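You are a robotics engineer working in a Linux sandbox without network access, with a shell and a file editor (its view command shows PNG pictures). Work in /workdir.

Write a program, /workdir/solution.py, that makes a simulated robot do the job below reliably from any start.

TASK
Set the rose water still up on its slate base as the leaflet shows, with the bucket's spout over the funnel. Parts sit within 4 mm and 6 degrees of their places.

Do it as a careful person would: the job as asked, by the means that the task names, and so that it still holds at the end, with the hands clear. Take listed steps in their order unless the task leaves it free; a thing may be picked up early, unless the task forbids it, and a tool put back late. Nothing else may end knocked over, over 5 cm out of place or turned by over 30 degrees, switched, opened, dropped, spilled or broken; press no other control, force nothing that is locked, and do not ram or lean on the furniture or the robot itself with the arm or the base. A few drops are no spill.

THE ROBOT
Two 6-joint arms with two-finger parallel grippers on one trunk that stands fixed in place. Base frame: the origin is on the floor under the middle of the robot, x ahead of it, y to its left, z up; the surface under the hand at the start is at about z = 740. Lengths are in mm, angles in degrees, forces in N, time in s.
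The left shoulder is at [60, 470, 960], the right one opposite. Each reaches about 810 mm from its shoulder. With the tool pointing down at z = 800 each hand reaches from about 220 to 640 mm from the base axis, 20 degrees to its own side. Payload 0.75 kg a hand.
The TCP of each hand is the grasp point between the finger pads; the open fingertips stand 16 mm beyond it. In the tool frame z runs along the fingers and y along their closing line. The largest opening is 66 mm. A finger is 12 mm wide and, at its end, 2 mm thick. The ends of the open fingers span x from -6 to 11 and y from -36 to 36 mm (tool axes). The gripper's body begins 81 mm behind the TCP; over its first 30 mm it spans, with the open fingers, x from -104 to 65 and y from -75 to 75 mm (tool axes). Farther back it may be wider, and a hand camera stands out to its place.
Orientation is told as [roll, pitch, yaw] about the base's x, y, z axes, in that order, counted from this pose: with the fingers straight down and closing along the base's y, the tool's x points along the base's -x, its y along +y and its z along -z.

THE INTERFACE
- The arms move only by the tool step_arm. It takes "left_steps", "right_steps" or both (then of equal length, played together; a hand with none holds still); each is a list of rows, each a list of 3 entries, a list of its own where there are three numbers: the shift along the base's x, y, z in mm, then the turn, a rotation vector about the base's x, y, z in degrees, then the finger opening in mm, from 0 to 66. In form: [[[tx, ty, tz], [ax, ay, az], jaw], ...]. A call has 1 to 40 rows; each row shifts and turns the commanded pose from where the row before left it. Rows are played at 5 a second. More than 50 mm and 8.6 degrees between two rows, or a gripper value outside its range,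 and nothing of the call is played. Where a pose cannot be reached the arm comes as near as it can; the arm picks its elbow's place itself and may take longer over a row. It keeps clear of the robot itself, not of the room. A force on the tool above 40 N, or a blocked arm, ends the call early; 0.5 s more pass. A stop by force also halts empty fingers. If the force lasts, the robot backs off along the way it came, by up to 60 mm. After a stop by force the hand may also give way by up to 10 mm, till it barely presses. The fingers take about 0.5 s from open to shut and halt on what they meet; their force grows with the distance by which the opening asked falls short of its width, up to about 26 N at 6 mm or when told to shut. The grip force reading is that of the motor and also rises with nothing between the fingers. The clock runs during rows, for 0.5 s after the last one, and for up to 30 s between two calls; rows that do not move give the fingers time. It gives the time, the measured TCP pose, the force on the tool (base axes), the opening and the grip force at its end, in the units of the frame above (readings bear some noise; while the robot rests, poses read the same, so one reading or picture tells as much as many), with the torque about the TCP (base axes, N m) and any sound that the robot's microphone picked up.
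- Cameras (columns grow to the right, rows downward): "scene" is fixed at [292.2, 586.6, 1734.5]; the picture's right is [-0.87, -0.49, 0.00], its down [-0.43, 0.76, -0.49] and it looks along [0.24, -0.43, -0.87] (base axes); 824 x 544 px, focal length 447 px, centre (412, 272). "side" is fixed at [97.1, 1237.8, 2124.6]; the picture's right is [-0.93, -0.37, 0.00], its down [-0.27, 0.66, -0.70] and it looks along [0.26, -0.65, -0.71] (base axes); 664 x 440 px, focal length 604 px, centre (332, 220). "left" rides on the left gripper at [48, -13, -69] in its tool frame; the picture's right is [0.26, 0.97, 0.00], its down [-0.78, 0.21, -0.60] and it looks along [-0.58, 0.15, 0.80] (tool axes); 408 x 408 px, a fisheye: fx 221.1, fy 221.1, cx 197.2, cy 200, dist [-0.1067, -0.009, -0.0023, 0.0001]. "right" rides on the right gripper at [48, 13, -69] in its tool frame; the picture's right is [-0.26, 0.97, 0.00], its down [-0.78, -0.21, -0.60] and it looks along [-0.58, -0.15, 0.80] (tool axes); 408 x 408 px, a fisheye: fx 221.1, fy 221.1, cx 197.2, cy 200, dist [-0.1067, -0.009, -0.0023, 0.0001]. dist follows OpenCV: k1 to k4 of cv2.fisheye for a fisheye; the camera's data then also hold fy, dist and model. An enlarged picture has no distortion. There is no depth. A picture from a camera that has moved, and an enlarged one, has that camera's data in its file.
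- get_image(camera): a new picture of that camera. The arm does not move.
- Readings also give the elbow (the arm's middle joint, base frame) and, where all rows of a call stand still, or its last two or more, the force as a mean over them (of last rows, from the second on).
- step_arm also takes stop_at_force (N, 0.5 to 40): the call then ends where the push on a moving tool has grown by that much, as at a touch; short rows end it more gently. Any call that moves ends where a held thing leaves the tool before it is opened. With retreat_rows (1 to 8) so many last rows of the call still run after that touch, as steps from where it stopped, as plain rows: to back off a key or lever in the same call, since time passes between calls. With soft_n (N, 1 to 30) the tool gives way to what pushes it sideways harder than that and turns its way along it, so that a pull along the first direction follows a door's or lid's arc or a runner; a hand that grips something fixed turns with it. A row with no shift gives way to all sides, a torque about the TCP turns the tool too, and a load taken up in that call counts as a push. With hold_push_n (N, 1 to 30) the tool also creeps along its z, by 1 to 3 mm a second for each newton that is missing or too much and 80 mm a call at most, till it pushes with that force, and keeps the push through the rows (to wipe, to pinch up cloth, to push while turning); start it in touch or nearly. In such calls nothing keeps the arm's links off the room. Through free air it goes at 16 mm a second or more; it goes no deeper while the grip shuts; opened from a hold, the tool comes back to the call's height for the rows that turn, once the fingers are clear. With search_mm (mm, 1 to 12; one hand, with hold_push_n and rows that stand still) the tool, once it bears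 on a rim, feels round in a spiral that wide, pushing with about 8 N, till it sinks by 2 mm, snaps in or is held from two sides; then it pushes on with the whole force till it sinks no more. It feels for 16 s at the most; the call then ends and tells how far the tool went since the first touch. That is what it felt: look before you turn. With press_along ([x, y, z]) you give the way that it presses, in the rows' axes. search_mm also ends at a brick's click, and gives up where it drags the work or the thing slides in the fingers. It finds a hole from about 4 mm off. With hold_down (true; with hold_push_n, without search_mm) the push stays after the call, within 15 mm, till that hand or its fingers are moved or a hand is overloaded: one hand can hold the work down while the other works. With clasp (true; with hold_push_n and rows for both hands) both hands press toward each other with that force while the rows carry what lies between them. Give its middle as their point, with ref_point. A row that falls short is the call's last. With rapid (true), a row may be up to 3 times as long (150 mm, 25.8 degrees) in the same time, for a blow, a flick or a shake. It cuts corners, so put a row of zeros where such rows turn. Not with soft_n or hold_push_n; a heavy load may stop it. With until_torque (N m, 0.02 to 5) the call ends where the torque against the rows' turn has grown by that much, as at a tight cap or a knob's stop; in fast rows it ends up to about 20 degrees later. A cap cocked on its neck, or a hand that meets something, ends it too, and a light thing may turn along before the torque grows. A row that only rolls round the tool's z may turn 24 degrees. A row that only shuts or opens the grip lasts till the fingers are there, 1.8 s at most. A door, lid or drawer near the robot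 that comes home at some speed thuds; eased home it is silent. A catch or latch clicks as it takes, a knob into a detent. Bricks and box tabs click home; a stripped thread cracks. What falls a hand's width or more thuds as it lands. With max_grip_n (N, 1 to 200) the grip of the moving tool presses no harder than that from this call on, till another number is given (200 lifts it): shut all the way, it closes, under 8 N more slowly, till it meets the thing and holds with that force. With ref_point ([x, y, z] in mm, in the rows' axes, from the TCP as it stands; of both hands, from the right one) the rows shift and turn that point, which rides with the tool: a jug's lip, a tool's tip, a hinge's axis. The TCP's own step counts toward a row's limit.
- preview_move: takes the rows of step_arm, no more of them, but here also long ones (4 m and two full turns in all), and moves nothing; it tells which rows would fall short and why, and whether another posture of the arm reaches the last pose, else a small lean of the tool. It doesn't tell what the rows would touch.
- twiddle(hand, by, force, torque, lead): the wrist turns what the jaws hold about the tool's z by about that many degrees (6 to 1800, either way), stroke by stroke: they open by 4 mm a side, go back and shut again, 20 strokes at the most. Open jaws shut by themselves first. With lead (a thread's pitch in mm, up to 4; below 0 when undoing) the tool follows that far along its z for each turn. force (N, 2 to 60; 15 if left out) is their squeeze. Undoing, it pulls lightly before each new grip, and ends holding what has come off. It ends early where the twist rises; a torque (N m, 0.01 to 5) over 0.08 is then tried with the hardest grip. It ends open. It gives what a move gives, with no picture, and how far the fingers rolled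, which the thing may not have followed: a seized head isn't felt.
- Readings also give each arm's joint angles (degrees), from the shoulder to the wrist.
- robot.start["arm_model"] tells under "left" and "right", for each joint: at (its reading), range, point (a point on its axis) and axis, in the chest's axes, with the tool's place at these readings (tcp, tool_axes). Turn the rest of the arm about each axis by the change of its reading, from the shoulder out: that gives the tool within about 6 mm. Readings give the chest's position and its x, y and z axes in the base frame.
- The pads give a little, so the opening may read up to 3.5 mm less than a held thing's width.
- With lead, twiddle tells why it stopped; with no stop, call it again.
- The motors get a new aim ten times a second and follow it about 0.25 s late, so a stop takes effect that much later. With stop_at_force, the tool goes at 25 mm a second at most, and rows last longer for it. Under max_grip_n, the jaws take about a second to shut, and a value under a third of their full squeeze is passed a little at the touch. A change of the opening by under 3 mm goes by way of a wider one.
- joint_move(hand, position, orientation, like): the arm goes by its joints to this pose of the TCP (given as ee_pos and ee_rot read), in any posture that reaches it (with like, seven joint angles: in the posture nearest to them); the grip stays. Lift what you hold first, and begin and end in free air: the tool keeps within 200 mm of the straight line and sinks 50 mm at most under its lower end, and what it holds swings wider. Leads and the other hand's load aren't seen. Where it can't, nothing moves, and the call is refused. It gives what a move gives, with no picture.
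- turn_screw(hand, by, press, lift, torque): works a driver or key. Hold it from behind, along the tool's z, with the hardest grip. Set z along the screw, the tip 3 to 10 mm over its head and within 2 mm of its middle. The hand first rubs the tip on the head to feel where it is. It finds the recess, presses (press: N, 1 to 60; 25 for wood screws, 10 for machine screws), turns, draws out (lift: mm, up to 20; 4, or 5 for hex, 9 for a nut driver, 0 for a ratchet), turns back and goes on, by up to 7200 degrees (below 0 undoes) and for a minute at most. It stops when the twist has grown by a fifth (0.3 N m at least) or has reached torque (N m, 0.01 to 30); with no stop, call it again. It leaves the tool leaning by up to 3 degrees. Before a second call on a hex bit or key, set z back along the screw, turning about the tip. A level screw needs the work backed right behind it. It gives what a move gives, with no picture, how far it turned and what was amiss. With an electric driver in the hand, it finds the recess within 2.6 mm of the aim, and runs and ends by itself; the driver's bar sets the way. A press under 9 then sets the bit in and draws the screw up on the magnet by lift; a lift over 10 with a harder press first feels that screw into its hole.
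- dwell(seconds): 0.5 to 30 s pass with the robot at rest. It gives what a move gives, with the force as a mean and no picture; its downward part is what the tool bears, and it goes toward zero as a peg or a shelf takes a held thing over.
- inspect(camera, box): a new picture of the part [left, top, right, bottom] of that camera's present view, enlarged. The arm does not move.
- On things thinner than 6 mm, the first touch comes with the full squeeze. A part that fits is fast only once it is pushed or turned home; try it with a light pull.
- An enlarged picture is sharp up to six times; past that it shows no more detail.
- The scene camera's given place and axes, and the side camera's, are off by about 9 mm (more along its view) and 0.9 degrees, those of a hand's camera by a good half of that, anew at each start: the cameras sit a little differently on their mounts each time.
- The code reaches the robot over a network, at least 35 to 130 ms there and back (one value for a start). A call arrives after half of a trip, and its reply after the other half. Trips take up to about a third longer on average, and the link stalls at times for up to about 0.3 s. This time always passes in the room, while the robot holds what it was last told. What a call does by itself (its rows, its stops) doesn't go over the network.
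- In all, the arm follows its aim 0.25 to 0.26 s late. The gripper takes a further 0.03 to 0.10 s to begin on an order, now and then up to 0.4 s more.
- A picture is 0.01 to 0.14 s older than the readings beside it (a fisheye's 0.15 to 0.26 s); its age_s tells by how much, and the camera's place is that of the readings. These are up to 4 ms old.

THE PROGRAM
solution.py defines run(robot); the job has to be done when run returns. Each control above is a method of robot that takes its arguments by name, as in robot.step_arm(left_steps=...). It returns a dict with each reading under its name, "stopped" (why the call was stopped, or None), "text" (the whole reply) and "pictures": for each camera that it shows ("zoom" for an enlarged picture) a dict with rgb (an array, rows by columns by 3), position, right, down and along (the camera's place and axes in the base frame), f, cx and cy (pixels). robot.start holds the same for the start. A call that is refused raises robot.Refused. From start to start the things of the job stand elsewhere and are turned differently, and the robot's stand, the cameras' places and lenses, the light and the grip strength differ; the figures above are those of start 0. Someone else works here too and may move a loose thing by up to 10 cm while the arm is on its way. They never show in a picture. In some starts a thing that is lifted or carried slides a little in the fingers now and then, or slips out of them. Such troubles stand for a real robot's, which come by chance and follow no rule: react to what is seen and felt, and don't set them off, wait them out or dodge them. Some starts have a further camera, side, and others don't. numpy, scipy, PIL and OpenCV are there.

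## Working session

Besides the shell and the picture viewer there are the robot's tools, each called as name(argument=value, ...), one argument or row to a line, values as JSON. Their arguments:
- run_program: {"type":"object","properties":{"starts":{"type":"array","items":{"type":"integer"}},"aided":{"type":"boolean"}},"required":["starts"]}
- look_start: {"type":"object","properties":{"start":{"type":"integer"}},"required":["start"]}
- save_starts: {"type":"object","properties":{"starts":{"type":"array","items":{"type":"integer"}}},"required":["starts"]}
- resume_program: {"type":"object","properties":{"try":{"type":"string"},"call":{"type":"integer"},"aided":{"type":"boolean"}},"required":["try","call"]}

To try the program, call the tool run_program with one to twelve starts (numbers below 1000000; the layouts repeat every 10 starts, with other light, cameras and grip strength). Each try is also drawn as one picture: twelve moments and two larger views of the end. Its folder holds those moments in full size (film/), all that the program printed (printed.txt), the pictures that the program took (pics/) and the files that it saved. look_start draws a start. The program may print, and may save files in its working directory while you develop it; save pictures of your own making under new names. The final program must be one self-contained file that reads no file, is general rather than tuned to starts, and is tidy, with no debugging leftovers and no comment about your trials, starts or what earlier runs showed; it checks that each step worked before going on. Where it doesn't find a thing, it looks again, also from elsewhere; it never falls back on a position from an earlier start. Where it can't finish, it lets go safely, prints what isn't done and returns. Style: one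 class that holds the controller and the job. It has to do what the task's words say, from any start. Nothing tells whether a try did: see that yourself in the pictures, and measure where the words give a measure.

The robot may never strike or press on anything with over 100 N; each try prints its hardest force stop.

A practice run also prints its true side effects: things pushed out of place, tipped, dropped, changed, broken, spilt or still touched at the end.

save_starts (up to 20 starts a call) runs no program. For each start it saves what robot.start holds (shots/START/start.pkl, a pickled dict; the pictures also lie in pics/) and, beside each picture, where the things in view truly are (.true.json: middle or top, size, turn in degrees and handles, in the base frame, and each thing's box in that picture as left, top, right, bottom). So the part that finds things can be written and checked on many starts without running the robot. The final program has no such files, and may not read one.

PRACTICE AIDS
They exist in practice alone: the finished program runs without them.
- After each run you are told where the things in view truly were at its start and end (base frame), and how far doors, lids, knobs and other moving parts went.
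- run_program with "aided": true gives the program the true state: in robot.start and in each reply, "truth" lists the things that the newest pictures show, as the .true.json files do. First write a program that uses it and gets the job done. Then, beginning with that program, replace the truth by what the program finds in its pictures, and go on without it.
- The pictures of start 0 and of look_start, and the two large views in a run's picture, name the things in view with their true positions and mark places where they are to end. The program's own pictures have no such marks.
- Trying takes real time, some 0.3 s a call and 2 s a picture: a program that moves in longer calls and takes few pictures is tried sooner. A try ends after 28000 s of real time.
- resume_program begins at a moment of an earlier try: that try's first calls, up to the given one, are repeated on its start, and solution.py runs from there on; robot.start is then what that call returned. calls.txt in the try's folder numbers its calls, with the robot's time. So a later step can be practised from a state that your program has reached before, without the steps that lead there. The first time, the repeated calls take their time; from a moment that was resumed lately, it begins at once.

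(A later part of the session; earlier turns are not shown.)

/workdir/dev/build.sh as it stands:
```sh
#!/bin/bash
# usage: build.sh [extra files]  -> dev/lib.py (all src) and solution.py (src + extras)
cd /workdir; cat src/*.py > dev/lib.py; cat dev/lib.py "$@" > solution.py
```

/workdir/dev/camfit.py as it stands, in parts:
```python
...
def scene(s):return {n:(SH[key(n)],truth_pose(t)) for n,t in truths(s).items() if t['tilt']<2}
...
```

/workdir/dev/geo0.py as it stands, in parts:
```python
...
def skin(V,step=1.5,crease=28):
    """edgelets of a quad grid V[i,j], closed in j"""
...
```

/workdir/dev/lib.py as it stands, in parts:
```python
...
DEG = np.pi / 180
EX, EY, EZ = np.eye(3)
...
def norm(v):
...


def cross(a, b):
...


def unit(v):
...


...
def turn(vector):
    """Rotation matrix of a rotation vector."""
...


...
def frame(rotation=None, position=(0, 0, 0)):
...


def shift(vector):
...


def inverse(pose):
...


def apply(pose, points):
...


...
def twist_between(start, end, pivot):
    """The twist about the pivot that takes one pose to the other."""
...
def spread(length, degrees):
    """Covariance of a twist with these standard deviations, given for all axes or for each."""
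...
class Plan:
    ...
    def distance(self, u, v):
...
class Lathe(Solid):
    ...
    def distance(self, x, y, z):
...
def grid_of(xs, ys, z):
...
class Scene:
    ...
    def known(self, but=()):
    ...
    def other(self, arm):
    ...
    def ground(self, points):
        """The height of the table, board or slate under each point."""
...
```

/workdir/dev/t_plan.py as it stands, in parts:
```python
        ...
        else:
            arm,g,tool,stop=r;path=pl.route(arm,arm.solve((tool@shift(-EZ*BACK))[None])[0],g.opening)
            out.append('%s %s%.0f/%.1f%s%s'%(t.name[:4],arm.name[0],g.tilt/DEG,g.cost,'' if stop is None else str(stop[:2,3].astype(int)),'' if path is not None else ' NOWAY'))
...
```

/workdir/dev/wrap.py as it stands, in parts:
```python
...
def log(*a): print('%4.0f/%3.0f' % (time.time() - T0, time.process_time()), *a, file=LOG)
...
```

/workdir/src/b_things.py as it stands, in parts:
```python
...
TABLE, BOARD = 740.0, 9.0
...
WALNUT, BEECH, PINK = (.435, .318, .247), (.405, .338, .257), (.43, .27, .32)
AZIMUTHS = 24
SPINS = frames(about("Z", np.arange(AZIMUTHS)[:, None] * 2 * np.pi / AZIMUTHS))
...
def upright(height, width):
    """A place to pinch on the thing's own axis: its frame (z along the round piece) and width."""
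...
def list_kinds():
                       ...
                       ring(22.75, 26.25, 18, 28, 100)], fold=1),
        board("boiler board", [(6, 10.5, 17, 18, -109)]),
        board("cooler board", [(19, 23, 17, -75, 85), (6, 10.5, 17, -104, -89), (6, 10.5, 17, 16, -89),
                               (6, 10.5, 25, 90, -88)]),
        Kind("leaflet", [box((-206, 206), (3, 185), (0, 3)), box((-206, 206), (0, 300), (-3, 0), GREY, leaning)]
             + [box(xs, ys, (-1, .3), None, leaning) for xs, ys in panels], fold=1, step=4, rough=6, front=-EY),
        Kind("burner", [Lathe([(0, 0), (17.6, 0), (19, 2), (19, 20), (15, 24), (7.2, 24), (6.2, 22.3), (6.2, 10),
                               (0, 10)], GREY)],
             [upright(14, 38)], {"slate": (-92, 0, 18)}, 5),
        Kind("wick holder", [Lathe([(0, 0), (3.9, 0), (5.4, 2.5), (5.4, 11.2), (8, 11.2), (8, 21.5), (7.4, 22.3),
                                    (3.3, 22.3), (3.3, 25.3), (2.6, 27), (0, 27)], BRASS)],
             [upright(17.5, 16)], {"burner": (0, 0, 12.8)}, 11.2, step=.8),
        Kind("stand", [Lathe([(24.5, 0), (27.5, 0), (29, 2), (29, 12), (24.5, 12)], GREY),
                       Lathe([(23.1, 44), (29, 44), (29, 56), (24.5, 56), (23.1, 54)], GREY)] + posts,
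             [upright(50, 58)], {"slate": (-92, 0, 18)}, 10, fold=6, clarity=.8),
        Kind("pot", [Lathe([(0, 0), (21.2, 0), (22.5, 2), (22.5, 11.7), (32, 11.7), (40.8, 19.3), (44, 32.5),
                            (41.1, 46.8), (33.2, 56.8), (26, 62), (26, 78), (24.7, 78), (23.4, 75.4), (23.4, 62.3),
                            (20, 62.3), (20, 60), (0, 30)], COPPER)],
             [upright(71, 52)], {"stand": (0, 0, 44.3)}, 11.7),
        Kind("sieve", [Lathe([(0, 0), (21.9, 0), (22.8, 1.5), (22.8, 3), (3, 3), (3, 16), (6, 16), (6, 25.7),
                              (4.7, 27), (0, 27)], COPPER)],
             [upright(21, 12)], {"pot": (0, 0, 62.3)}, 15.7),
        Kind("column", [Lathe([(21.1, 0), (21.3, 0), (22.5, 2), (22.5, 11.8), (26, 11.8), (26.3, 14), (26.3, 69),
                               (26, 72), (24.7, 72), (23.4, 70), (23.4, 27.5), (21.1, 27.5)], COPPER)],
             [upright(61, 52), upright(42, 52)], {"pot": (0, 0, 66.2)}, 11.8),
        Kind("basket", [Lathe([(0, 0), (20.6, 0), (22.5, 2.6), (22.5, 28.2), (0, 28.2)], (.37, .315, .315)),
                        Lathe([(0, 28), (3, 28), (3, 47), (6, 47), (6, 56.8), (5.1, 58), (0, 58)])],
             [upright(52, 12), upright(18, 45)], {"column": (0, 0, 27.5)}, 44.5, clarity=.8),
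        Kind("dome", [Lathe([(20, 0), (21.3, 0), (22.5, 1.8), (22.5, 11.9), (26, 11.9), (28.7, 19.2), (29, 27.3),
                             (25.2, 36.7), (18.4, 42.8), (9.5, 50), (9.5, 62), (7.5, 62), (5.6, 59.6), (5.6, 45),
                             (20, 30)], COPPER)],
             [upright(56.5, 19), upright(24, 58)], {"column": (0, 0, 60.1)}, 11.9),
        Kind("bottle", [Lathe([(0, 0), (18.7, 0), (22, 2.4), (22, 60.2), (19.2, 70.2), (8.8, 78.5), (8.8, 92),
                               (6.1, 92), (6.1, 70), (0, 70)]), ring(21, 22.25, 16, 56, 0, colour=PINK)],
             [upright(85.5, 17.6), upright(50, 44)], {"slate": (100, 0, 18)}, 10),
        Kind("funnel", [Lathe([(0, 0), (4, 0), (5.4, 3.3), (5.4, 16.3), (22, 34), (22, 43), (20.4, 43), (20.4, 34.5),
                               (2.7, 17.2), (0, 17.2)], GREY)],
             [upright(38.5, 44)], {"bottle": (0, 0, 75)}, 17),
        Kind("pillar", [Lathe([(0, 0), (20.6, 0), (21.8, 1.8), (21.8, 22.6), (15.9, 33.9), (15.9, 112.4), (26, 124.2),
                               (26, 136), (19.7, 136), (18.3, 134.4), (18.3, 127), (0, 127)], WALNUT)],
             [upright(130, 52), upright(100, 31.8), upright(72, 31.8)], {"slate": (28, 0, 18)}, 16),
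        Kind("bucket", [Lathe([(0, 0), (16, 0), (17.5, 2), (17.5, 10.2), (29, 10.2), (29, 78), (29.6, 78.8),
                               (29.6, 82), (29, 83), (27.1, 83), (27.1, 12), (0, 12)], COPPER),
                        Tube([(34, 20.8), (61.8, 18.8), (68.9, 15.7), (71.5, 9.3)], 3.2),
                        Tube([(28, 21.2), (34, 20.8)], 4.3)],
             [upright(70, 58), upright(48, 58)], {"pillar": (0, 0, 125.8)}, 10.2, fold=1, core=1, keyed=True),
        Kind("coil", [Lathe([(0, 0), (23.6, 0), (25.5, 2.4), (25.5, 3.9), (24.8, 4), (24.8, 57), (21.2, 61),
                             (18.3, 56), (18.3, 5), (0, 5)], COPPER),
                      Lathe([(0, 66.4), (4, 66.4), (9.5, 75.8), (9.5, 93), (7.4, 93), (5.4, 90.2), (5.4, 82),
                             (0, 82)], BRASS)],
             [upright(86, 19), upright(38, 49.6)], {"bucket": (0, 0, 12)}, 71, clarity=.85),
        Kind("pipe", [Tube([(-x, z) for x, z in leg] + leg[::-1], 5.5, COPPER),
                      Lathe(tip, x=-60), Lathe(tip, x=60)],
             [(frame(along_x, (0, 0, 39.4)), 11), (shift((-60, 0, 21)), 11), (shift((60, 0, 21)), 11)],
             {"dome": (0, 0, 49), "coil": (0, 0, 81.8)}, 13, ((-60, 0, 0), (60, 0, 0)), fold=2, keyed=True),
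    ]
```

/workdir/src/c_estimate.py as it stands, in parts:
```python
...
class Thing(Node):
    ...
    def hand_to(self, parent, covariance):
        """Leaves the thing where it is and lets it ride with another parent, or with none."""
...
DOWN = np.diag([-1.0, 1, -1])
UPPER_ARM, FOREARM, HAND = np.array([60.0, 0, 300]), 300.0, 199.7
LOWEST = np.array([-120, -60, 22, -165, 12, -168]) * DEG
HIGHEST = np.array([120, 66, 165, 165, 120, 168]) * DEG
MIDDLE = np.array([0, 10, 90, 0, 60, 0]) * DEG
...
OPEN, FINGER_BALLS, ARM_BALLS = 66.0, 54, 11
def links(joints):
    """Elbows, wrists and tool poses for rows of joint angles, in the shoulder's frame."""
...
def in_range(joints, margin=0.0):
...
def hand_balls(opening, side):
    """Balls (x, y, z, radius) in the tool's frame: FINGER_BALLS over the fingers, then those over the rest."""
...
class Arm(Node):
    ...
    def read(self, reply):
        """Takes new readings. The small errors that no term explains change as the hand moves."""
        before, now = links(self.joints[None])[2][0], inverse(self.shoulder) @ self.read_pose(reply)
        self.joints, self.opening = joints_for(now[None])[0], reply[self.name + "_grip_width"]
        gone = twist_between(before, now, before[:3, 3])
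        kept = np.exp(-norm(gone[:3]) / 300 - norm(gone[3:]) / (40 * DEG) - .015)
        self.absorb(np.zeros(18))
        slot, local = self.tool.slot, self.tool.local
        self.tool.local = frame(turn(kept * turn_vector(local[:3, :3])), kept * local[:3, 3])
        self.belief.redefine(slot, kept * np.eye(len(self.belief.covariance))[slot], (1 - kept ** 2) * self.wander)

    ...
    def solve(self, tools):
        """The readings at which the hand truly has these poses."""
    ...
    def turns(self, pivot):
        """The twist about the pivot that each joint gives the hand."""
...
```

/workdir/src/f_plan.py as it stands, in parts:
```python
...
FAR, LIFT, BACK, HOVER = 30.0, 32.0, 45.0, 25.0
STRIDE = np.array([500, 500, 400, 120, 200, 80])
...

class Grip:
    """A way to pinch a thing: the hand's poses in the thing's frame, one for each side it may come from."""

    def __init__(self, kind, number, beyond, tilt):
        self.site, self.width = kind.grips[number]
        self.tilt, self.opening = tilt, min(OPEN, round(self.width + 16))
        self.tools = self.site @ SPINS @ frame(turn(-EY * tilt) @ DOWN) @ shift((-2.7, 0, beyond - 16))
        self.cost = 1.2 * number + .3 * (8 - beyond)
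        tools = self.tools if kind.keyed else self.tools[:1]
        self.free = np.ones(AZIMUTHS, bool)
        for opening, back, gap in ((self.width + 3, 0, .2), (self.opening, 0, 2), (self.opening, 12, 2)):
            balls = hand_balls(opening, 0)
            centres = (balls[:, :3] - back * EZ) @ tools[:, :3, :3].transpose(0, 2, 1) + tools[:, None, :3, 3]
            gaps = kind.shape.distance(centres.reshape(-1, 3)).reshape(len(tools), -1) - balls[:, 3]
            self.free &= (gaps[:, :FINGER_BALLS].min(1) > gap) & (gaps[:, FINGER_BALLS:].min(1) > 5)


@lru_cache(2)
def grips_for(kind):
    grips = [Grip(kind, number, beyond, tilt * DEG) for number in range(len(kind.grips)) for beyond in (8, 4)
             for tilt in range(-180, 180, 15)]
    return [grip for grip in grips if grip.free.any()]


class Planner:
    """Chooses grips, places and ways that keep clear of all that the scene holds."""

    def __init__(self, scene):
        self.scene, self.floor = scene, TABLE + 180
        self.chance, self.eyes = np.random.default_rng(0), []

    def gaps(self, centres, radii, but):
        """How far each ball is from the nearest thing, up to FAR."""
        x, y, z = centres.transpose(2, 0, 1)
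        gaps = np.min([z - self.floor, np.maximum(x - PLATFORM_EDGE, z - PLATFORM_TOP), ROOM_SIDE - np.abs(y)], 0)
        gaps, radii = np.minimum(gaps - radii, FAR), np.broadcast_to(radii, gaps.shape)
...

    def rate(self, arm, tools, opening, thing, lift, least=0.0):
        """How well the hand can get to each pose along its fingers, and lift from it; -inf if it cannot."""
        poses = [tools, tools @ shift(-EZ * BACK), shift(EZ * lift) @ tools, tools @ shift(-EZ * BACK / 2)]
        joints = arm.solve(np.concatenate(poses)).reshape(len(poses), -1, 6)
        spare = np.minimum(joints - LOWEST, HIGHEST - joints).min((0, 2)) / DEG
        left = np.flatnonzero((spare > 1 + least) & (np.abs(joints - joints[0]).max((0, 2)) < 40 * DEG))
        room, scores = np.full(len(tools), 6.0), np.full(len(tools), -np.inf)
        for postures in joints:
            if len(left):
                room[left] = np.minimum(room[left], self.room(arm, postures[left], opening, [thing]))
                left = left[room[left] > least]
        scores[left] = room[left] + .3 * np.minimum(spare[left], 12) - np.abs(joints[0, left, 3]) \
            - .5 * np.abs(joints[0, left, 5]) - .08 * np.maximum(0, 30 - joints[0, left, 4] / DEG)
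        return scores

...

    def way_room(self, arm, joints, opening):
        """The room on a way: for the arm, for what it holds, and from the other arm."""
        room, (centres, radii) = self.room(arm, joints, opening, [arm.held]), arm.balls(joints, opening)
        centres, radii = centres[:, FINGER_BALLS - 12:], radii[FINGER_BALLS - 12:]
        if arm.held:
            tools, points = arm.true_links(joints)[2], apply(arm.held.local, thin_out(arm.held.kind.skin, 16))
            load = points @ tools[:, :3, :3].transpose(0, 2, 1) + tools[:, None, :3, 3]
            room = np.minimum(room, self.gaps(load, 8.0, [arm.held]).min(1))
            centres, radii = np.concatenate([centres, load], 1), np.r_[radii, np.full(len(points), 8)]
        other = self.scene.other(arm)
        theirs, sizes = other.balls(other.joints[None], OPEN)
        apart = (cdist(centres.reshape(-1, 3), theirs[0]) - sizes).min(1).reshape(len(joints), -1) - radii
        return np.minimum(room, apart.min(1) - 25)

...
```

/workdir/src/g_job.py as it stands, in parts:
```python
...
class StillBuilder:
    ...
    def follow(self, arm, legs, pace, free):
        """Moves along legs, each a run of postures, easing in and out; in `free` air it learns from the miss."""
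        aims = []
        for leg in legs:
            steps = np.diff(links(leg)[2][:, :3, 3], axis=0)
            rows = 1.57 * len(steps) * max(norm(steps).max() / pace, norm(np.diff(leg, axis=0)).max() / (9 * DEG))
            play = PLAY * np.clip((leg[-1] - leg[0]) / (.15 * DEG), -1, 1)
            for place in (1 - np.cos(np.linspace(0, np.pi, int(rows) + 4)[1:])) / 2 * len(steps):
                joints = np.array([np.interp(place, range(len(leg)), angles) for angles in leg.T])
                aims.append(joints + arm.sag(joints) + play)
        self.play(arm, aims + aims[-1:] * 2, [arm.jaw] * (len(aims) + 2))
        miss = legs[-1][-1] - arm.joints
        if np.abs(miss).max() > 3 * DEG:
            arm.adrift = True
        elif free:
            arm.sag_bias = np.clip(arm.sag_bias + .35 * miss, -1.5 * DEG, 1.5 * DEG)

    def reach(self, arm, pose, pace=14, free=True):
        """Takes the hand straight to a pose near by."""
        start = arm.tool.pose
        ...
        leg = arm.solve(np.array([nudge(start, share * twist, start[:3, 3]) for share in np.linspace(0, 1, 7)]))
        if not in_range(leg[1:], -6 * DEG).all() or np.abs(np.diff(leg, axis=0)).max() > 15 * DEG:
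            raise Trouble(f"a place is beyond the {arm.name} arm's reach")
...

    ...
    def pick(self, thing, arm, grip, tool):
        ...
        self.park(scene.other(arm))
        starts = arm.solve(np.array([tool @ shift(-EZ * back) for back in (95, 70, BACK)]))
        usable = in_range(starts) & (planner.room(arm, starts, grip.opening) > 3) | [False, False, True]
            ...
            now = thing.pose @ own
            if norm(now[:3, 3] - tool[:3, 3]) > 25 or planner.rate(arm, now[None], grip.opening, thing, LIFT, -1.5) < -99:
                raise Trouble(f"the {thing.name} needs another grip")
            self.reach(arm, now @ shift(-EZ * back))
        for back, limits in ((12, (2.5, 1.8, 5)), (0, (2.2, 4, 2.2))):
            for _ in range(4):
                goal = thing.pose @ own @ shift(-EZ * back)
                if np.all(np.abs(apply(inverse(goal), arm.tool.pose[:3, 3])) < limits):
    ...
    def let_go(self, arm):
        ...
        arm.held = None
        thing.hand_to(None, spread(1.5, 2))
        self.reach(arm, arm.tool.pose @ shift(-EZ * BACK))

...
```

```bash
cd /workdir/dev; export OMP_NUM_THREADS=1 OPENBLAS_NUM_THREADS=1; sed -i "s/print(\[(j\['range'\]).*/print(str(pickle.load(open('..\/shots\/0\/start.pkl','rb'))['arm_model']['left'])[:1000])/" t_pw.py; python t_pw.py 0:dome 1:bottle 1:funnel 8:bottle 6:wick 2>&1 | cut -c1-900
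```

```text
{'at': [40.84, 10.25, 0.0, 93.35, 0.04, 77.64, 40.65], 'range': [[-175.0, 175.0], [-104.0, 70.0], [0.0, 0.0], [2.0, 178.0], [-175.0, 175.0], [-105.0, 126.0], [-175.0, 175.0]], 'point': [[60.0, 470.0, -48.0], [60.0, 470.0, 0.0], [60.0, 470.0, 0.0], [144.7, 396.8, 284.6], [291.8, 269.6, 237.6], [365.3, 206.1, 214.0], [363.5, 207.5, 109.3]], 'axis': [[0.0, 0.0, -1.0], [0.654, 0.7565, 0.0], [0.0, 0.0, 0.0], [0.654, 0.7565, 0.0], [-0.7353, 0.6356, 0.2352], [0.6539, 0.7566, -0.0007], [0.0169, -0.0137, 0.9998]], 'slides': [False, False, False, False, False, False, False], 'tcp': [362.0, 208.8, 14.3], 'tool_axes': [[-0.9999, 0.0023, 0.0161], [0.0025, 0.9999, 0.0136], [-0.0161, 0.0137, -0.9998]]}
0:dome [635.  62. 771.] seat [510.   72.  928.6] grips [(0.0, 19), (1.2, 19), (1.2, 58), (2.4, 58)]
   left pick ik [-75, -60, -45, 45, 60, 75] ok []
   left seat ik [-135, -120, -105, -90, -75, -60, -45, -30, -15, 15, 30, 45, 60, 75, 90, 105, 120, 135] ok [(-90, 0.0, 9), (-75, 0.0, 9), (-60, 0.0, 9), (75, 0.0, 9), (90, 0.0, 9), (105, 0.0, 8), (-90, 1.2, 9), (-75, 1.2, 9), (-60, 1.2, 9), (-45, 1.2, 8), (-30, 1.2, 7), (30, 1.2, 7), (45, 1.2, 9), (60, 1.2, 9)]
   right pick ik [] ok []
   right seat ik [-105, -90, -75, -60, -45, 45, 60, 75, 90, 105, 120] ok [(-90, 0.0, 5), (-75, 0.0, 5), (-60, 0.0, 6), (75, 0.0, 5), (90, 0.0, 6), (105, 0.0, 4), (-90, 1.2, 6), (-75, 1.2, 5), (-60, 1.2, 6), (-45, 1.2, 2), (45, 1.2, 2), (60, 1.2, 6), (75, 1.2, 5), (90, 1.2, 6)]
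1:bottle [ 410. -359.  795.] seat [ 752.45 -117.45  758.  ] grips [(0.0, 17.6), (1.2, 17.6), (1.2, 44), (2.4, 44)]
   left pick ik [] ok []
   left seat ik [] ok []
   right pick ik [-105, -90, -75, -60, -45, -30, -15, 0, 15, 30, 45, 60, 75, 90, 105] ok [(-75, 0.0, 5), (-60, 0.0, 13), (-45, 0.0, 23), (0, 0.0, 22), (60, 0.0, 12), (75, 0.0, 3), (-75, 1.2, 7), (-60, 1.2, 14), (-45, 1.2, 23), (-30, 1.2, 22), (-15, 1.2, 23), (0, 1.2, 22), (15, 1.2, 22), (30, 1.2, 20)]
   right seat ik [] ok []
1:funnel [ 703. -313.  761.] seat [ 752.45 -117.45  833.  ] grips [(0.0, 44), (1.2, 44)]
   left pick ik [] ok []
   left seat ik [] ok []
   right pick ik [-90, -75, -60, -45, -30, 30, 45, 60, 75, 90] ok [(-45, 0.0, 2), (-30, 0.0, 4), (30, 0.0, 5), (45, 0.0, 5), (60, 0.0, 4), (-45, 1.2, 3), (-30, 1.2, 4), (30, 1.2, 5), (45, 1.2, 6), (60, 1.2, 4)]
   right seat ik [-75, 75] ok []
8:bottle [ 478. -393.  786.] seat [740.98 127.25 758.  ] grips [(0.0, 17.6), (1.2, 17.6), (1.2, 44), (2.4, 44)]
   left pick ik [] ok []
   left seat ik [-75, -60, 60, 75] ok []
   right pick ik [-105, -90, -75, -60, -45, -30, -15, 0, 15, 30, 45, 60, 75, 90, 105] ok [(-75, 0.0, 6), (-60, 0.0, 13), (-45, 0.0, 18), (0, 0.0, 22), (60, 0.0, 12), (75, 0.0, 7), (90, 0.0, 3), (-75, 1.2, 6), (-60, 1.2, 13), (-45, 1.2, 17), (-30, 1.2, 22), (-15, 1.2, 22), (0, 1.2, 22), (15, 1.2, 22)]
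   right seat ik [] ok []
6:wick [310.  66. 753.] seat [674.31 -89.21 770.8 ] grips [(0.0, 16), (1.2, 16)]
   left pick ik [-90, -75, -60, -45, -30, -15, 0, 15, 30, 45, 60, 75, 90] ok [(-45, 0.0, 5), (-30, 0.0, 8), (-15, 0.0, 16), (0, 0.0, 16), (15, 0.0, 22), (30, 0.0, 10), (45, 0.0, 7), (-45, 1.2, 5), (-30, 1.2, 8), (-15, 1.2, 16), (0, 1.2, 22), (15, 1.2, 22), (30, 1.2, 9), (45, 1.2, 7)]
   left seat ik [] ok []
   right pick ik [-90, -75, -60, -45, -30, -15, 0, 15, 30, 45, 60, 75, 90] ok [(-30, 0.0, 3), (-15, 0.0, 5), (0, 0.0, 4), (15, 0.0, 11), (30, 0.0, 6), (45, 0.0, 5), (-30, 1.2, 3), (-15, 1.2, 5), (0, 1.2, 8), (15, 1.2, 11), (30, 1.2, 5), (45, 1.2, 5)]
   right seat ik [-75, -60, -45, 45, 60, 75] ok []
```

```bash
cd /workdir; python - <<'E'
p='/workdir/src/b_things.py';s=open(p).read()
for a,b in (("[upright(14, 38)]","[upright(17, 38), upright(19.5, 38), upright(12, 38)]"),("[upright(17.5, 16)]","[upright(17.5, 16), upright(21, 16)]"),
 ("[upright(71, 52)]","[upright(71, 52), upright(75, 52)]"),("[upright(21, 12)]","[upright(21.5, 12), upright(25, 12)]"),
 ("[upright(52, 12), upright(18, 45)]","[upright(52.5, 12), upright(56, 12), upright(18, 45)]"),
 ("[upright(56.5, 19), upright(24, 58)]","[upright(56.5, 19), upright(60, 19), upright(24, 58)]"),
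 ("[upright(85.5, 17.6), upright(50, 44)]","[upright(85.5, 17.6), upright(89.5, 17.6), upright(50, 44)]"),
 ("[upright(86, 19), upright(38, 49.6)]","[upright(86, 19), upright(90.5, 19), upright(38, 49.6)]")):
    assert a in s,a;s=s.replace(a,b)
s=s.replace("AZIMUTHS = 24","AZIMUTHS = 48")
open(p,'w').write(s)
p='/workdir/src/c_estimate.py';s=open(p).read()
s=s.replace("[-120, -60, 22, -165, 12, -168]","[-120, -60, 20, -168, 6, -170]").replace("[120, 66, 165, 165, 120, 168]","[120, 70.5, 165, 168, 120, 170]")
s=s.replace('''        gone = twist_between(before, now''','''        if reply[self.name + "_joint angles"][5] < 0:
            self.joints[3:] = self.joints[3:] * [1, -1, 1] - np.pi * np.sign(self.joints[3:]) * [1, 0, 1]
        gone = twist_between(before, now''')
open(p,'w').write(s)

p='/workdir/src/f_plan.py';s=open(p).read()
a=s.index("class Grip:");b=s.index("class Planner:")
s=s[:a]+'''class Grip:
    """A way to pinch a thing: the hand's poses in the thing's frame, one for each side it may come from.

    The fingertips go `beyond` the site and lean by `tilt` from its axis. A `tight` grip is for
    cramped or far places: it opens less, comes in more from above and makes do with less room.
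    """

    def __init__(self, kind, number, beyond, tilt, tight):
        self.site, self.width = kind.grips[number]
        self.tilt, self.opening = tilt, min(OPEN, round(self.width + (12 if tight else 16)))
        self.rise, self.least = (2.0, -1.0) if tight else (0.0, 0.0)
        self.tools = self.site @ SPINS @ frame(turn(-EY * tilt) @ DOWN) @ shift((-2.7, 0, beyond - 16))
        self.cost = 1.2 * number + .3 * (8 - beyond)
        self.free = np.full(AZIMUTHS, True) if tight else np.arange(AZIMUTHS) % 2 == 0
        for opening, back, gap in ((self.width + 3, 0, .2), (self.opening, 0, 2), (self.opening, 10, 2), (self.opening, 25, 2)):
            balls, tools = hand_balls(opening, 0), self.backed(self.tools[:AZIMUTHS if kind.keyed else 1], back)
            centres = balls[:, :3] @ tools[:, :3, :3].transpose(0, 2, 1) + tools[:, None, :3, 3]
            gaps = kind.shape.distance(centres.reshape(-1, 3)).reshape(len(tools), -1) - balls[:, 3]
            self.free &= (gaps[:, :FINGER_BALLS].min(1) > gap) & (gaps[:, FINGER_BALLS:].min(1) > 5)

    def backed(self, tools, distance):
        """Hand poses drawn back along the way in."""
        tools = tools.copy()
        tools[..., :3, 3] += distance * unit(self.rise * EZ - tools[..., :3, 2])
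        return tools


@lru_cache(2)
def grips_for(kind, tight):
    grips = [Grip(kind, number, beyond, tilt * DEG, tight) for number in range(len(kind.grips)) for beyond in (8, 4)
             for tilt in (range(-135, 136, 5) if tight else range(-180, 180, 15))]
    return [grip for grip in grips if grip.free.any()]


'''+s[b:]
a=s.index("    def rate(self");b=s.index("    def way_room")
s=s[:a]+'''    def rate(self, arm, tools, grip, thing, lift, leeway=0.0):
        """How well the hand can come to each pose, and lift the thing from it; -inf if it cannot."""
        joints, least = arm.solve(tools), grip.least - leeway
        left, scores = np.flatnonzero(in_range(joints, -leeway * DEG)), np.full(len(tools), -np.inf)
        room, spare = np.full(len(tools), 6.0), np.full(len(tools), 14.0)
        for poses in (tools, grip.backed(tools, BACK), shift(EZ * lift) @ tools, grip.backed(tools, BACK / 2)):
            if len(left):
                postures = arm.solve(poses[left])
                spare[left] = np.minimum(spare[left], np.minimum(postures - LOWEST, HIGHEST - postures).min(1) / DEG)
                keep = (spare[left] > 3 + 3 * grip.least - leeway) & (np.abs(postures - joints[left]).max(1) < 40 * DEG)
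                left, postures = left[keep], postures[keep]
            if len(left):
                room[left] = np.minimum(room[left], self.room(arm, postures, grip.opening, [thing]))
                left = left[room[left] > least]
        scores[left] = room[left] + .35 * spare[left] - np.abs(joints[left]) @ [0, 0, 0, 1, 0, .5]
        return scores

    def rate_grips(self, arm, grips, thing, pose, lift, wanted=True):
        """The same for each grip, by rows, from each side, on the thing at a pose."""
        tools, scores = pose @ np.array([grip.tools for grip in grips]), np.full((len(grips), AZIMUTHS), -np.inf)
        for opening, grip in {grip.opening: grip for grip in grips}.items():
            some = wanted & np.array([one.free & (one.opening == opening) for one in grips])
            if some.any():
                scores[some] = self.rate(arm, tools[some], grip, thing, lift)
        weight = cross(apply(pose, thing.shape.centre) - apply(pose, np.array([one.site[:3, 3] for one in grips])), EZ)
        return scores - .08 * np.abs(np.sum(weight[:, None] * tools[..., :3, 1], -1))

    def rate_goal(self, grips, thing, goal, lift):
        """For each arm, how well each grip serves to put the thing at the goal, turned as it may be."""
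        if thing.kind.keyed:
            return [np.max([self.rate_grips(arm, grips, thing, goal @ spin, lift) for spin in thing.kind.turns], 0)
                    for arm in self.scene.arms]
        return [self.rate_grips(arm, grips, thing, goal, lift).max(1, keepdims=True) for arm in self.scene.arms]

    def choose_grip(self, grips, thing, pose, ends):
        """The best (score, arm, grip, hand pose) to take the thing from a pose, given each grip's worth at the end."""
        if not thing.kind.keyed:
            pose = pose @ frame(turn(EZ * np.arctan2(pose[2, 1], pose[2, 0])))
        own, best = np.array([grip.tools for grip in grips]), None
        costs = [[grip.cost] for grip in grips] + np.abs(own[..., 2, 0] + .45)
        for tool in thing.failed:
            costs += 3 * (np.sum((pose @ own)[..., :3, :3] * tool[:3, :3], (2, 3)) > 2.75)
        for arm, end in zip(self.scene.arms, ends):
            scores = self.rate_grips(arm, grips, thing, pose, LIFT, np.isfinite(end)) + end - costs
            row, side = np.unravel_index(np.argmax(scores), scores.shape)
            if scores[row, side] > (best[0] if best else -np.inf):
                best = scores[row, side], arm, grips[row], pose @ own[row, side]
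        return best

    def choose_turn(self, arm, goal, lift):
        """How the goal is best turned about its axis for the thing as it now lies in the hand, or None."""
        thing = arm.held
        tools = goal @ thing.kind.turns @ inverse(thing.local)
        scores = self.rate(arm, tools, arm.grip, thing, lift, 2) - .002 * norm(STRIDE * (arm.solve(tools) - arm.joints))
        return thing.kind.turns[np.argmax(scores)] if np.isfinite(scores.max()) else None

    def free_spots(self, thing):
        """Upright poses for the thing on free table or board between the arms, the roomiest first."""
        kind, places = thing.kind, grid_of(range(370, 661, 20), range(-400, 401, 20), TABLE)
        places[:, 2] = self.scene.ground(places)
        others = np.vstack([apply(other.pose, other.kind.skin) for other in self.scene.known([thing])])
        free = cdist(places[:, :2], others[:, :2]).min(1) - np.abs(kind.skin[:, :2]).max()
        free[places[:, 2] > TABLE + BOARD] = 0
        worth = np.minimum(free, 50) - .15 * norm(places[:, :2] - [450, 0])
        for _ in range(12):
            best = np.argmax(np.where(free > 10, worth, -np.inf))
            if free[best] > 10:
                free[norm(places - places[best]) < 45] = 0
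                yield from shift(places[best]) @ (SPINS[:AZIMUTHS // kind.fold:6] if kind.keyed else SPINS[:1])

    def plan(self, thing):
        """(arm, grip, hand pose, stopover): how to take the thing to its seat, or else to a stopover."""
        kind, seat, options = thing.kind, self.scene.seat(thing), []
        for tight in (False, True):
            grips = grips_for(kind, tight)
            options.append((grips, self.rate_goal(grips, thing, seat, kind.depth + HOVER)))
            direct = self.choose_grip(grips, thing, thing.pose, options[-1][1])
            if direct:
                return *direct[1:], None
        for first_grips, _ in options:
            for grips, ends in options:
                found = []
                for spot in self.free_spots(thing):
                    onward = self.choose_grip(grips, thing, spot, ends)
                    first = onward and self.choose_grip(first_grips, thing, thing.pose,
                                                        self.rate_goal(first_grips, thing, spot, HOVER))
                    found += [(onward[0] + first[0] - .3 * len(found), *first[1:], spot)] if first else []
                    if len(found) >= 4:
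                        break
                if found:
                    return max(found, key=lambda one: one[0])[1:]
        return None

'''+s[b:]
open(p,'w').write(s)

p='/workdir/src/g_job.py';s=open(p).read()
s=s.replace('''        miss = legs[-1][-1] - arm.joints
        if np.abs(miss).max() > 3 * DEG:
            arm.adrift = True
        elif free:
            arm.sag_bias = np.clip(arm.sag_bias + .35 * miss, -1.5 * DEG, 1.5 * DEG)''','''        sent, reached = links(np.array([legs[-1][-1], arm.joints]))[2]
        miss = twist_between(sent, reached, sent[:3, 3])
        if norm(miss[:3]) > 18 or norm(miss[3:]) > 4 * DEG:
            arm.adrift = True
        elif free:
            lesson = .35 * np.clip(legs[-1][-1] - arm.joints, -DEG, DEG)
            arm.sag_bias = np.clip(arm.sag_bias + lesson, -1.5 * DEG, 1.5 * DEG)''')
s=s.replace('''        if not in_range(leg[1:], -6 * DEG).all() or np.abs(np.diff(leg, axis=0)).max() > 15 * DEG:''','''        if not in_range(leg[1:], -4 * DEG).all() or np.abs(np.diff(leg, axis=0)).max() > 25 * DEG:''')
s=s.replace("np.array([tool @ shift(-EZ * back) for back in (95, 70, BACK)])","np.array([grip.backed(tool, back) for back in (95, 70, BACK)])")
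s=s.replace("planner.rate(arm, now[None], grip.opening, thing, LIFT, -1.5) < -99","np.isinf(planner.rate(arm, now[None], grip, thing, LIFT, 1.5))")
s=s.replace("self.reach(arm, now @ shift(-EZ * back))","self.reach(arm, grip.backed(now, back))")
s=s.replace("goal = thing.pose @ own @ shift(-EZ * back)","goal = grip.backed(thing.pose @ own, back)")
s=s.replace('''        thing.hand_to(None, spread(1.5, 2))
        self.reach(arm, arm.tool.pose @ shift(-EZ * BACK))''','''        thing.hand_to(None, spread(1.5, 2))
        self.reach(arm, arm.grip.backed(arm.tool.pose, BACK))''')
open(p,'w').write(s)
E
dev/build.sh dev/wrap.py; cd dev; export OMP_NUM_THREADS=1 OPENBLAS_NUM_THREADS=1; sed -i 's/(tool@shift(-EZ\*BACK))\[None\]/g.backed(tool,BACK)[None]/; s/g.cost,/g.cost+g.rise*10,/' t_plan.py; (timeout 500 python t_plan.py 0 1 2 3 4 >/tmp/a.txt 2>&1 &); timeout 500 python t_plan.py 5 6 7 8 9; sleep 20; cat /tmp/a.txt
```

```text
5 15s burn l30/2.4, wick l-60/22.4, stan l30/0.0, pot l30/0.0, siev l30/1.2, colu l30/0.0, bask r15/0.0, dome l30/2.4, bott r15/1.2, funn r15/0.0, pill r15/0.0, buck r-15/0.0, coil r30/0.0, pipe r105/0.0
6 28s burn l15/0.0[390  60], wick r45/2.4, stan l15/0.0[410 100], pot l15/0.0[410 140], siev l0/0.0[370  20], colu r45/1.2, bask l0/0.0[450  80], dome r60/1.2, bott l30/1.2, funn r35/21.2, pill r30/0.0, buck r30/1.2, coil r45/0.0, pipe r-60/0.0
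7 10s burn l0/2.4, wick l0/2.4, stan l15/0.0, pot l15/0.0, siev l15/1.2, colu l30/0.0, bask l15/0.0, dome l15/1.2, bott r-45/0.0, funn l45/0.0, pill r45/0.0, buck r30/1.2, coil r45/0.0, pipe r105/0.0
8 31s burn l-15/2.4, wick l15/2.4, stan l15/0.0, pot l15/0.0, siev l15/1.2, colu l15/0.0, bask l30/1.2, dome l15/2.4, bott r15/1.2[390  60], funn r15/0.0[430  20], pill r30/0.0[410  40], buck r30/0.0[370  80], coil r60/0.0[410  40], pipe l120/0.0
9 11s burn l0/2.4, wick l0/2.4, stan l0/0.0, pot r45/0.0, siev l15/1.2, colu l30/0.0, bask l15/0.0, dome l15/1.2, bott r30/1.2, funn r0/0.0, pill r15/0.0, buck r15/0.0, coil r30/0.0, pipe r-60/0.0
0 18s burn l15/2.4, wick l15/2.4, stan l15/0.0, pot l15/0.0, siev l30/1.2, colu l15/0.0, bask l30/1.2, dome l45/22.4, bott r0/0.0, funn r15/0.0, pill r30/0.0, buck r30/0.0, coil r45/0.0, pipe r-60/0.0
```

```bash
cat /tmp/a.txt; pgrep -af t_plan; cd /workdir; wc -l src/*
```

```text
0 18s burn l15/2.4, wick l15/2.4, stan l15/0.0, pot l15/0.0, siev l30/1.2, colu l15/0.0, bask l30/1.2, dome l45/22.4, bott r0/0.0, funn r15/0.0, pill r30/0.0, buck r30/0.0, coil r45/0.0, pipe r-60/0.0
1 121s burn r30/2.4, wick l55/22.4, stan l60/1.2, pot r30/0.0, siev l60/2.4, colu l60/0.0, bask l60/2.4, dome NONE, bott r65/20.0, funn r60/20.0, pill r60/0.0, buck r60/0.0, coil r60/0.0, pipe r120/0.0
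2 12s burn r15/2.4, wick l50/22.4, stan l60/0.0, pot l60/0.0, siev r30/1.2, colu l60/0.0, bask l60/1.2, dome l60/1.2, bott r45/1.2, funn r45/0.0, pill r45/0.0, buck r60/1.2, coil r45/0.0, pipe r-75/0.0
3 10s burn r15/2.4, wick l30/2.4, stan l-30/0.0, pot l30/0.0, siev l30/1.2, colu l45/1.2, bask l45/1.2, dome l45/1.2, bott r30/1.2, funn r0/0.0, pill r-75/1.2, buck r15/0.0, coil r15/0.0, pipe r-60/0.0
3866 timeout 500 python t_plan.py 0 1 2 3 4
  289 src/a_geometry.py
  134 src/b_things.py
  253 src/c_estimate.py
  199 src/d_vision.py
  325 src/e_scene.py
  248 src/f_plan.py
  387 src/g_job.py
 1835 total
```

```bash
pkill -f t_plan.py; cd /workdir; cat dev/conf.json; dev/build.sh dev/wrap.py; python -m py_compile solution.py && echo ok
```

```text
{"stop":"sieve"}
ok
```

run_program(
  starts=[30,39],
)

```text
start 30: the program ran to its end; ended at 69 s after 47 calls; force stops 0; side effects: none; picture: runs/010_start30/film.png
truly, at the start (base frame, mm): slate still base middle [510.0, -20.0, 757.0], turned -90.0 degrees; spirit burner middle [366.0, 314.0, 761.0], turned 114.0 degrees; brass wick holder middle [391.0, 89.0, 753.0], turned 150.0 degrees; black pot stand middle [506.0, 487.0, 768.0], turned 179.0 degrees; copper pot middle [527.0, 209.0, 788.0], turned -71.0 degrees; sieve plate middle [625.0, 261.0, 760.0], turned -4.0 degrees; copper column middle [446.0, 367.0, 785.0], turned -76.0 degrees; rose petal basket middle [604.0, 353.0, 778.0], turned 134.0 degrees; onion dome middle [635.0, 63.0, 771.0], turned -4.0 degrees; rose water bottle middle [579.0, -359.0, 795.0], turned 155.0 degrees; drip funnel middle [618.0, -244.0, 770.0], turned -120.0 degrees; wooden pillar middle [616.0, -510.0, 808.0], turned -138.0 degrees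; cooling bucket middle [498.0, -234.0, 790.0], turned 25.0 degrees; cooling coil middle [678.0, -70.0, 786.0], turned 141.0 degrees; arched steam pipe middle [472.0, -403.0, 773.0], turned 102.0 degrees; boiler parts board middle [471.0, 294.0, 748.0], turned -90.0 degrees
truly, at the end (base frame, mm): slate still base middle [510.0, -20.0, 757.0], turned -90.0 degrees; spirit burner middle [366.0, 314.0, 761.0], turned 114.0 degrees; brass wick holder middle [391.0, 89.0, 753.0], turned 150.0 degrees; black pot stand middle [506.0, 487.0, 768.0], turned 179.0 degrees; copper pot middle [527.0, 209.0, 788.0], turned -71.0 degrees; sieve plate middle [625.0, 261.0, 760.0], turned -4.0 degrees; copper column middle [446.0, 367.0, 785.0], turned -76.0 degrees; rose petal basket middle [604.0, 353.0, 778.0], turned 134.0 degrees; onion dome middle [635.0, 63.0, 771.0], turned -4.0 degrees; rose water bottle middle [579.0, -359.0, 795.0], turned 155.0 degrees; drip funnel middle [618.0, -244.0, 770.0], turned -120.0 degrees; wooden pillar middle [616.0, -510.0, 808.0], turned -138.0 degrees; cooling bucket middle [498.0, -234.0, 790.0], turned 25.0 degrees; cooling coil middle [678.0, -70.0, 786.0], turned 141.0 degrees; arched steam pipe middle [472.0, -403.0, 773.0], turned 102.0 degrees; boiler parts board middle [471.0, 294.0, 748.0], turned -90.0 degrees
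survey 129s cpu 24 ['burner [-1.7 -5.2 -7.8] t9/0', 'wick holder [ 1.6 -4.8 -1.8] t13/0', 'dome [ 2.6 -3.4 -2.9] t8/0', 'bucket [  4.2 -11.1  -4.2] t8/0']
Traceback (most recent call last):
  File "solution.py", line 1831, in run
    self.install(thing)
    ~~~~~~~~~~~~^^^^^^^
  File "solution.py", line 1911, in install
    s.save(t.name.split()[0])
    ~~~~~~^^^^^^^^^^^^^^^^^^^
  File "solution.py", line 1896, in save
    with open(f'ck_{tag}.pkl', 'wb') as f: Pk(f).dump((s.robot.n, s.__dict__))
                                           ~~~~~~~~~~^^^^^^^^^^^^^^^^^^^^^^^^^
_pickle.PicklingError: Can't pickle <class '<run_path>.Scene'>: import of module '<run_path>' failed
end 129s cpu 24 calls 47 seated 0

start 39: the program ran to its end; ended at 101 s after 57 calls; force stops 0; side effects: none; picture: runs/010_start39/film.png
truly, at the start (base frame, mm): slate still base middle [460.0, -20.0, 757.0], turned -90.0 degrees; spirit burner middle [299.0, 0.0, 752.0], turned -125.0 degrees; brass wick holder middle [289.0, 480.0, 753.0], turned 126.0 degrees; black pot stand middle [355.0, 416.0, 777.0], turned -115.0 degrees; copper pot middle [626.0, -25.0, 779.0], turned -74.0 degrees; sieve plate middle [519.0, 433.0, 759.0], turned 156.0 degrees; copper column middle [590.0, 113.0, 776.0], turned -42.0 degrees; rose petal basket middle [534.0, 271.0, 778.0], turned -40.0 degrees; onion dome middle [341.0, 98.0, 771.0], turned 73.0 degrees; rose water bottle middle [638.0, -128.0, 786.0], turned 100.0 degrees; drip funnel middle [291.0, -484.0, 761.0], turned 19.0 degrees; wooden pillar middle [427.0, -514.0, 808.0], turned -14.0 degrees; cooling bucket middle [546.0, -295.0, 790.0], turned 73.0 degrees; cooling coil middle [331.0, -125.0, 786.0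], turned -10.0 degrees; arched steam pipe middle [330.0, -335.0, 768.0], turned 19.0 degrees; cooler parts board middle [440.0, -335.0, 752.0], turned -90.0 degrees
truly, at the end (base frame, mm): slate still base middle [460.0, -20.0, 757.0], turned -90.0 degrees; spirit burner middle [299.0, 0.0, 752.0], turned -125.0 degrees; brass wick holder middle [289.0, 480.0, 753.0], turned 126.0 degrees; black pot stand middle [355.0, 416.0, 777.0], turned -115.0 degrees; copper pot middle [626.0, -25.0, 779.0], turned -74.0 degrees; sieve plate middle [519.0, 433.0, 759.0], turned 156.0 degrees; copper column middle [590.0, 113.0, 776.0], turned -42.0 degrees; rose petal basket middle [534.0, 271.0, 778.0], turned -40.0 degrees; onion dome middle [341.0, 98.0, 771.0], turned 73.0 degrees; rose water bottle middle [638.0, -128.0, 786.0], turned 100.0 degrees; drip funnel middle [291.0, -484.0, 761.0], turned 19.0 degrees; wooden pillar middle [427.0, -514.0, 808.0], turned -14.0 degrees; cooling bucket middle [546.0, -295.0, 790.0], turned 73.0 degrees; cooling coil middle [331.0, -125.0, 786.0], turned -10.0 degrees; arched steam pipe middle [330.0, -335.0, 768.0], turned 19.0 degrees; boiler parts board middle [440.0, 295.0, 748.0], turned -90.0 degrees
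survey 180s cpu 37 ['burner [-7.  14.5 15. ] t8/0', 'basket [ -9.9  18.  -28.5] t174/0']
Traceback (most recent call last):
  File "solution.py", line 1831, in run
    self.install(thing)
    ~~~~~~~~~~~~^^^^^^^
  File "solution.py", line 1911, in install
    s.save(t.name.split()[0])
    ~~~~~~^^^^^^^^^^^^^^^^^^^
  File "solution.py", line 1896, in save
    with open(f'ck_{tag}.pkl', 'wb') as f: Pk(f).dump((s.robot.n, s.__dict__))
                                           ~~~~~~~~~~^^^^^^^^^^^^^^^^^^^^^^^^^
_pickle.PicklingError: Can't pickle <class '<run_path>.Scene'>: import of module '<run_path>' failed
end 180s cpu 37 calls 57 seated 0
```

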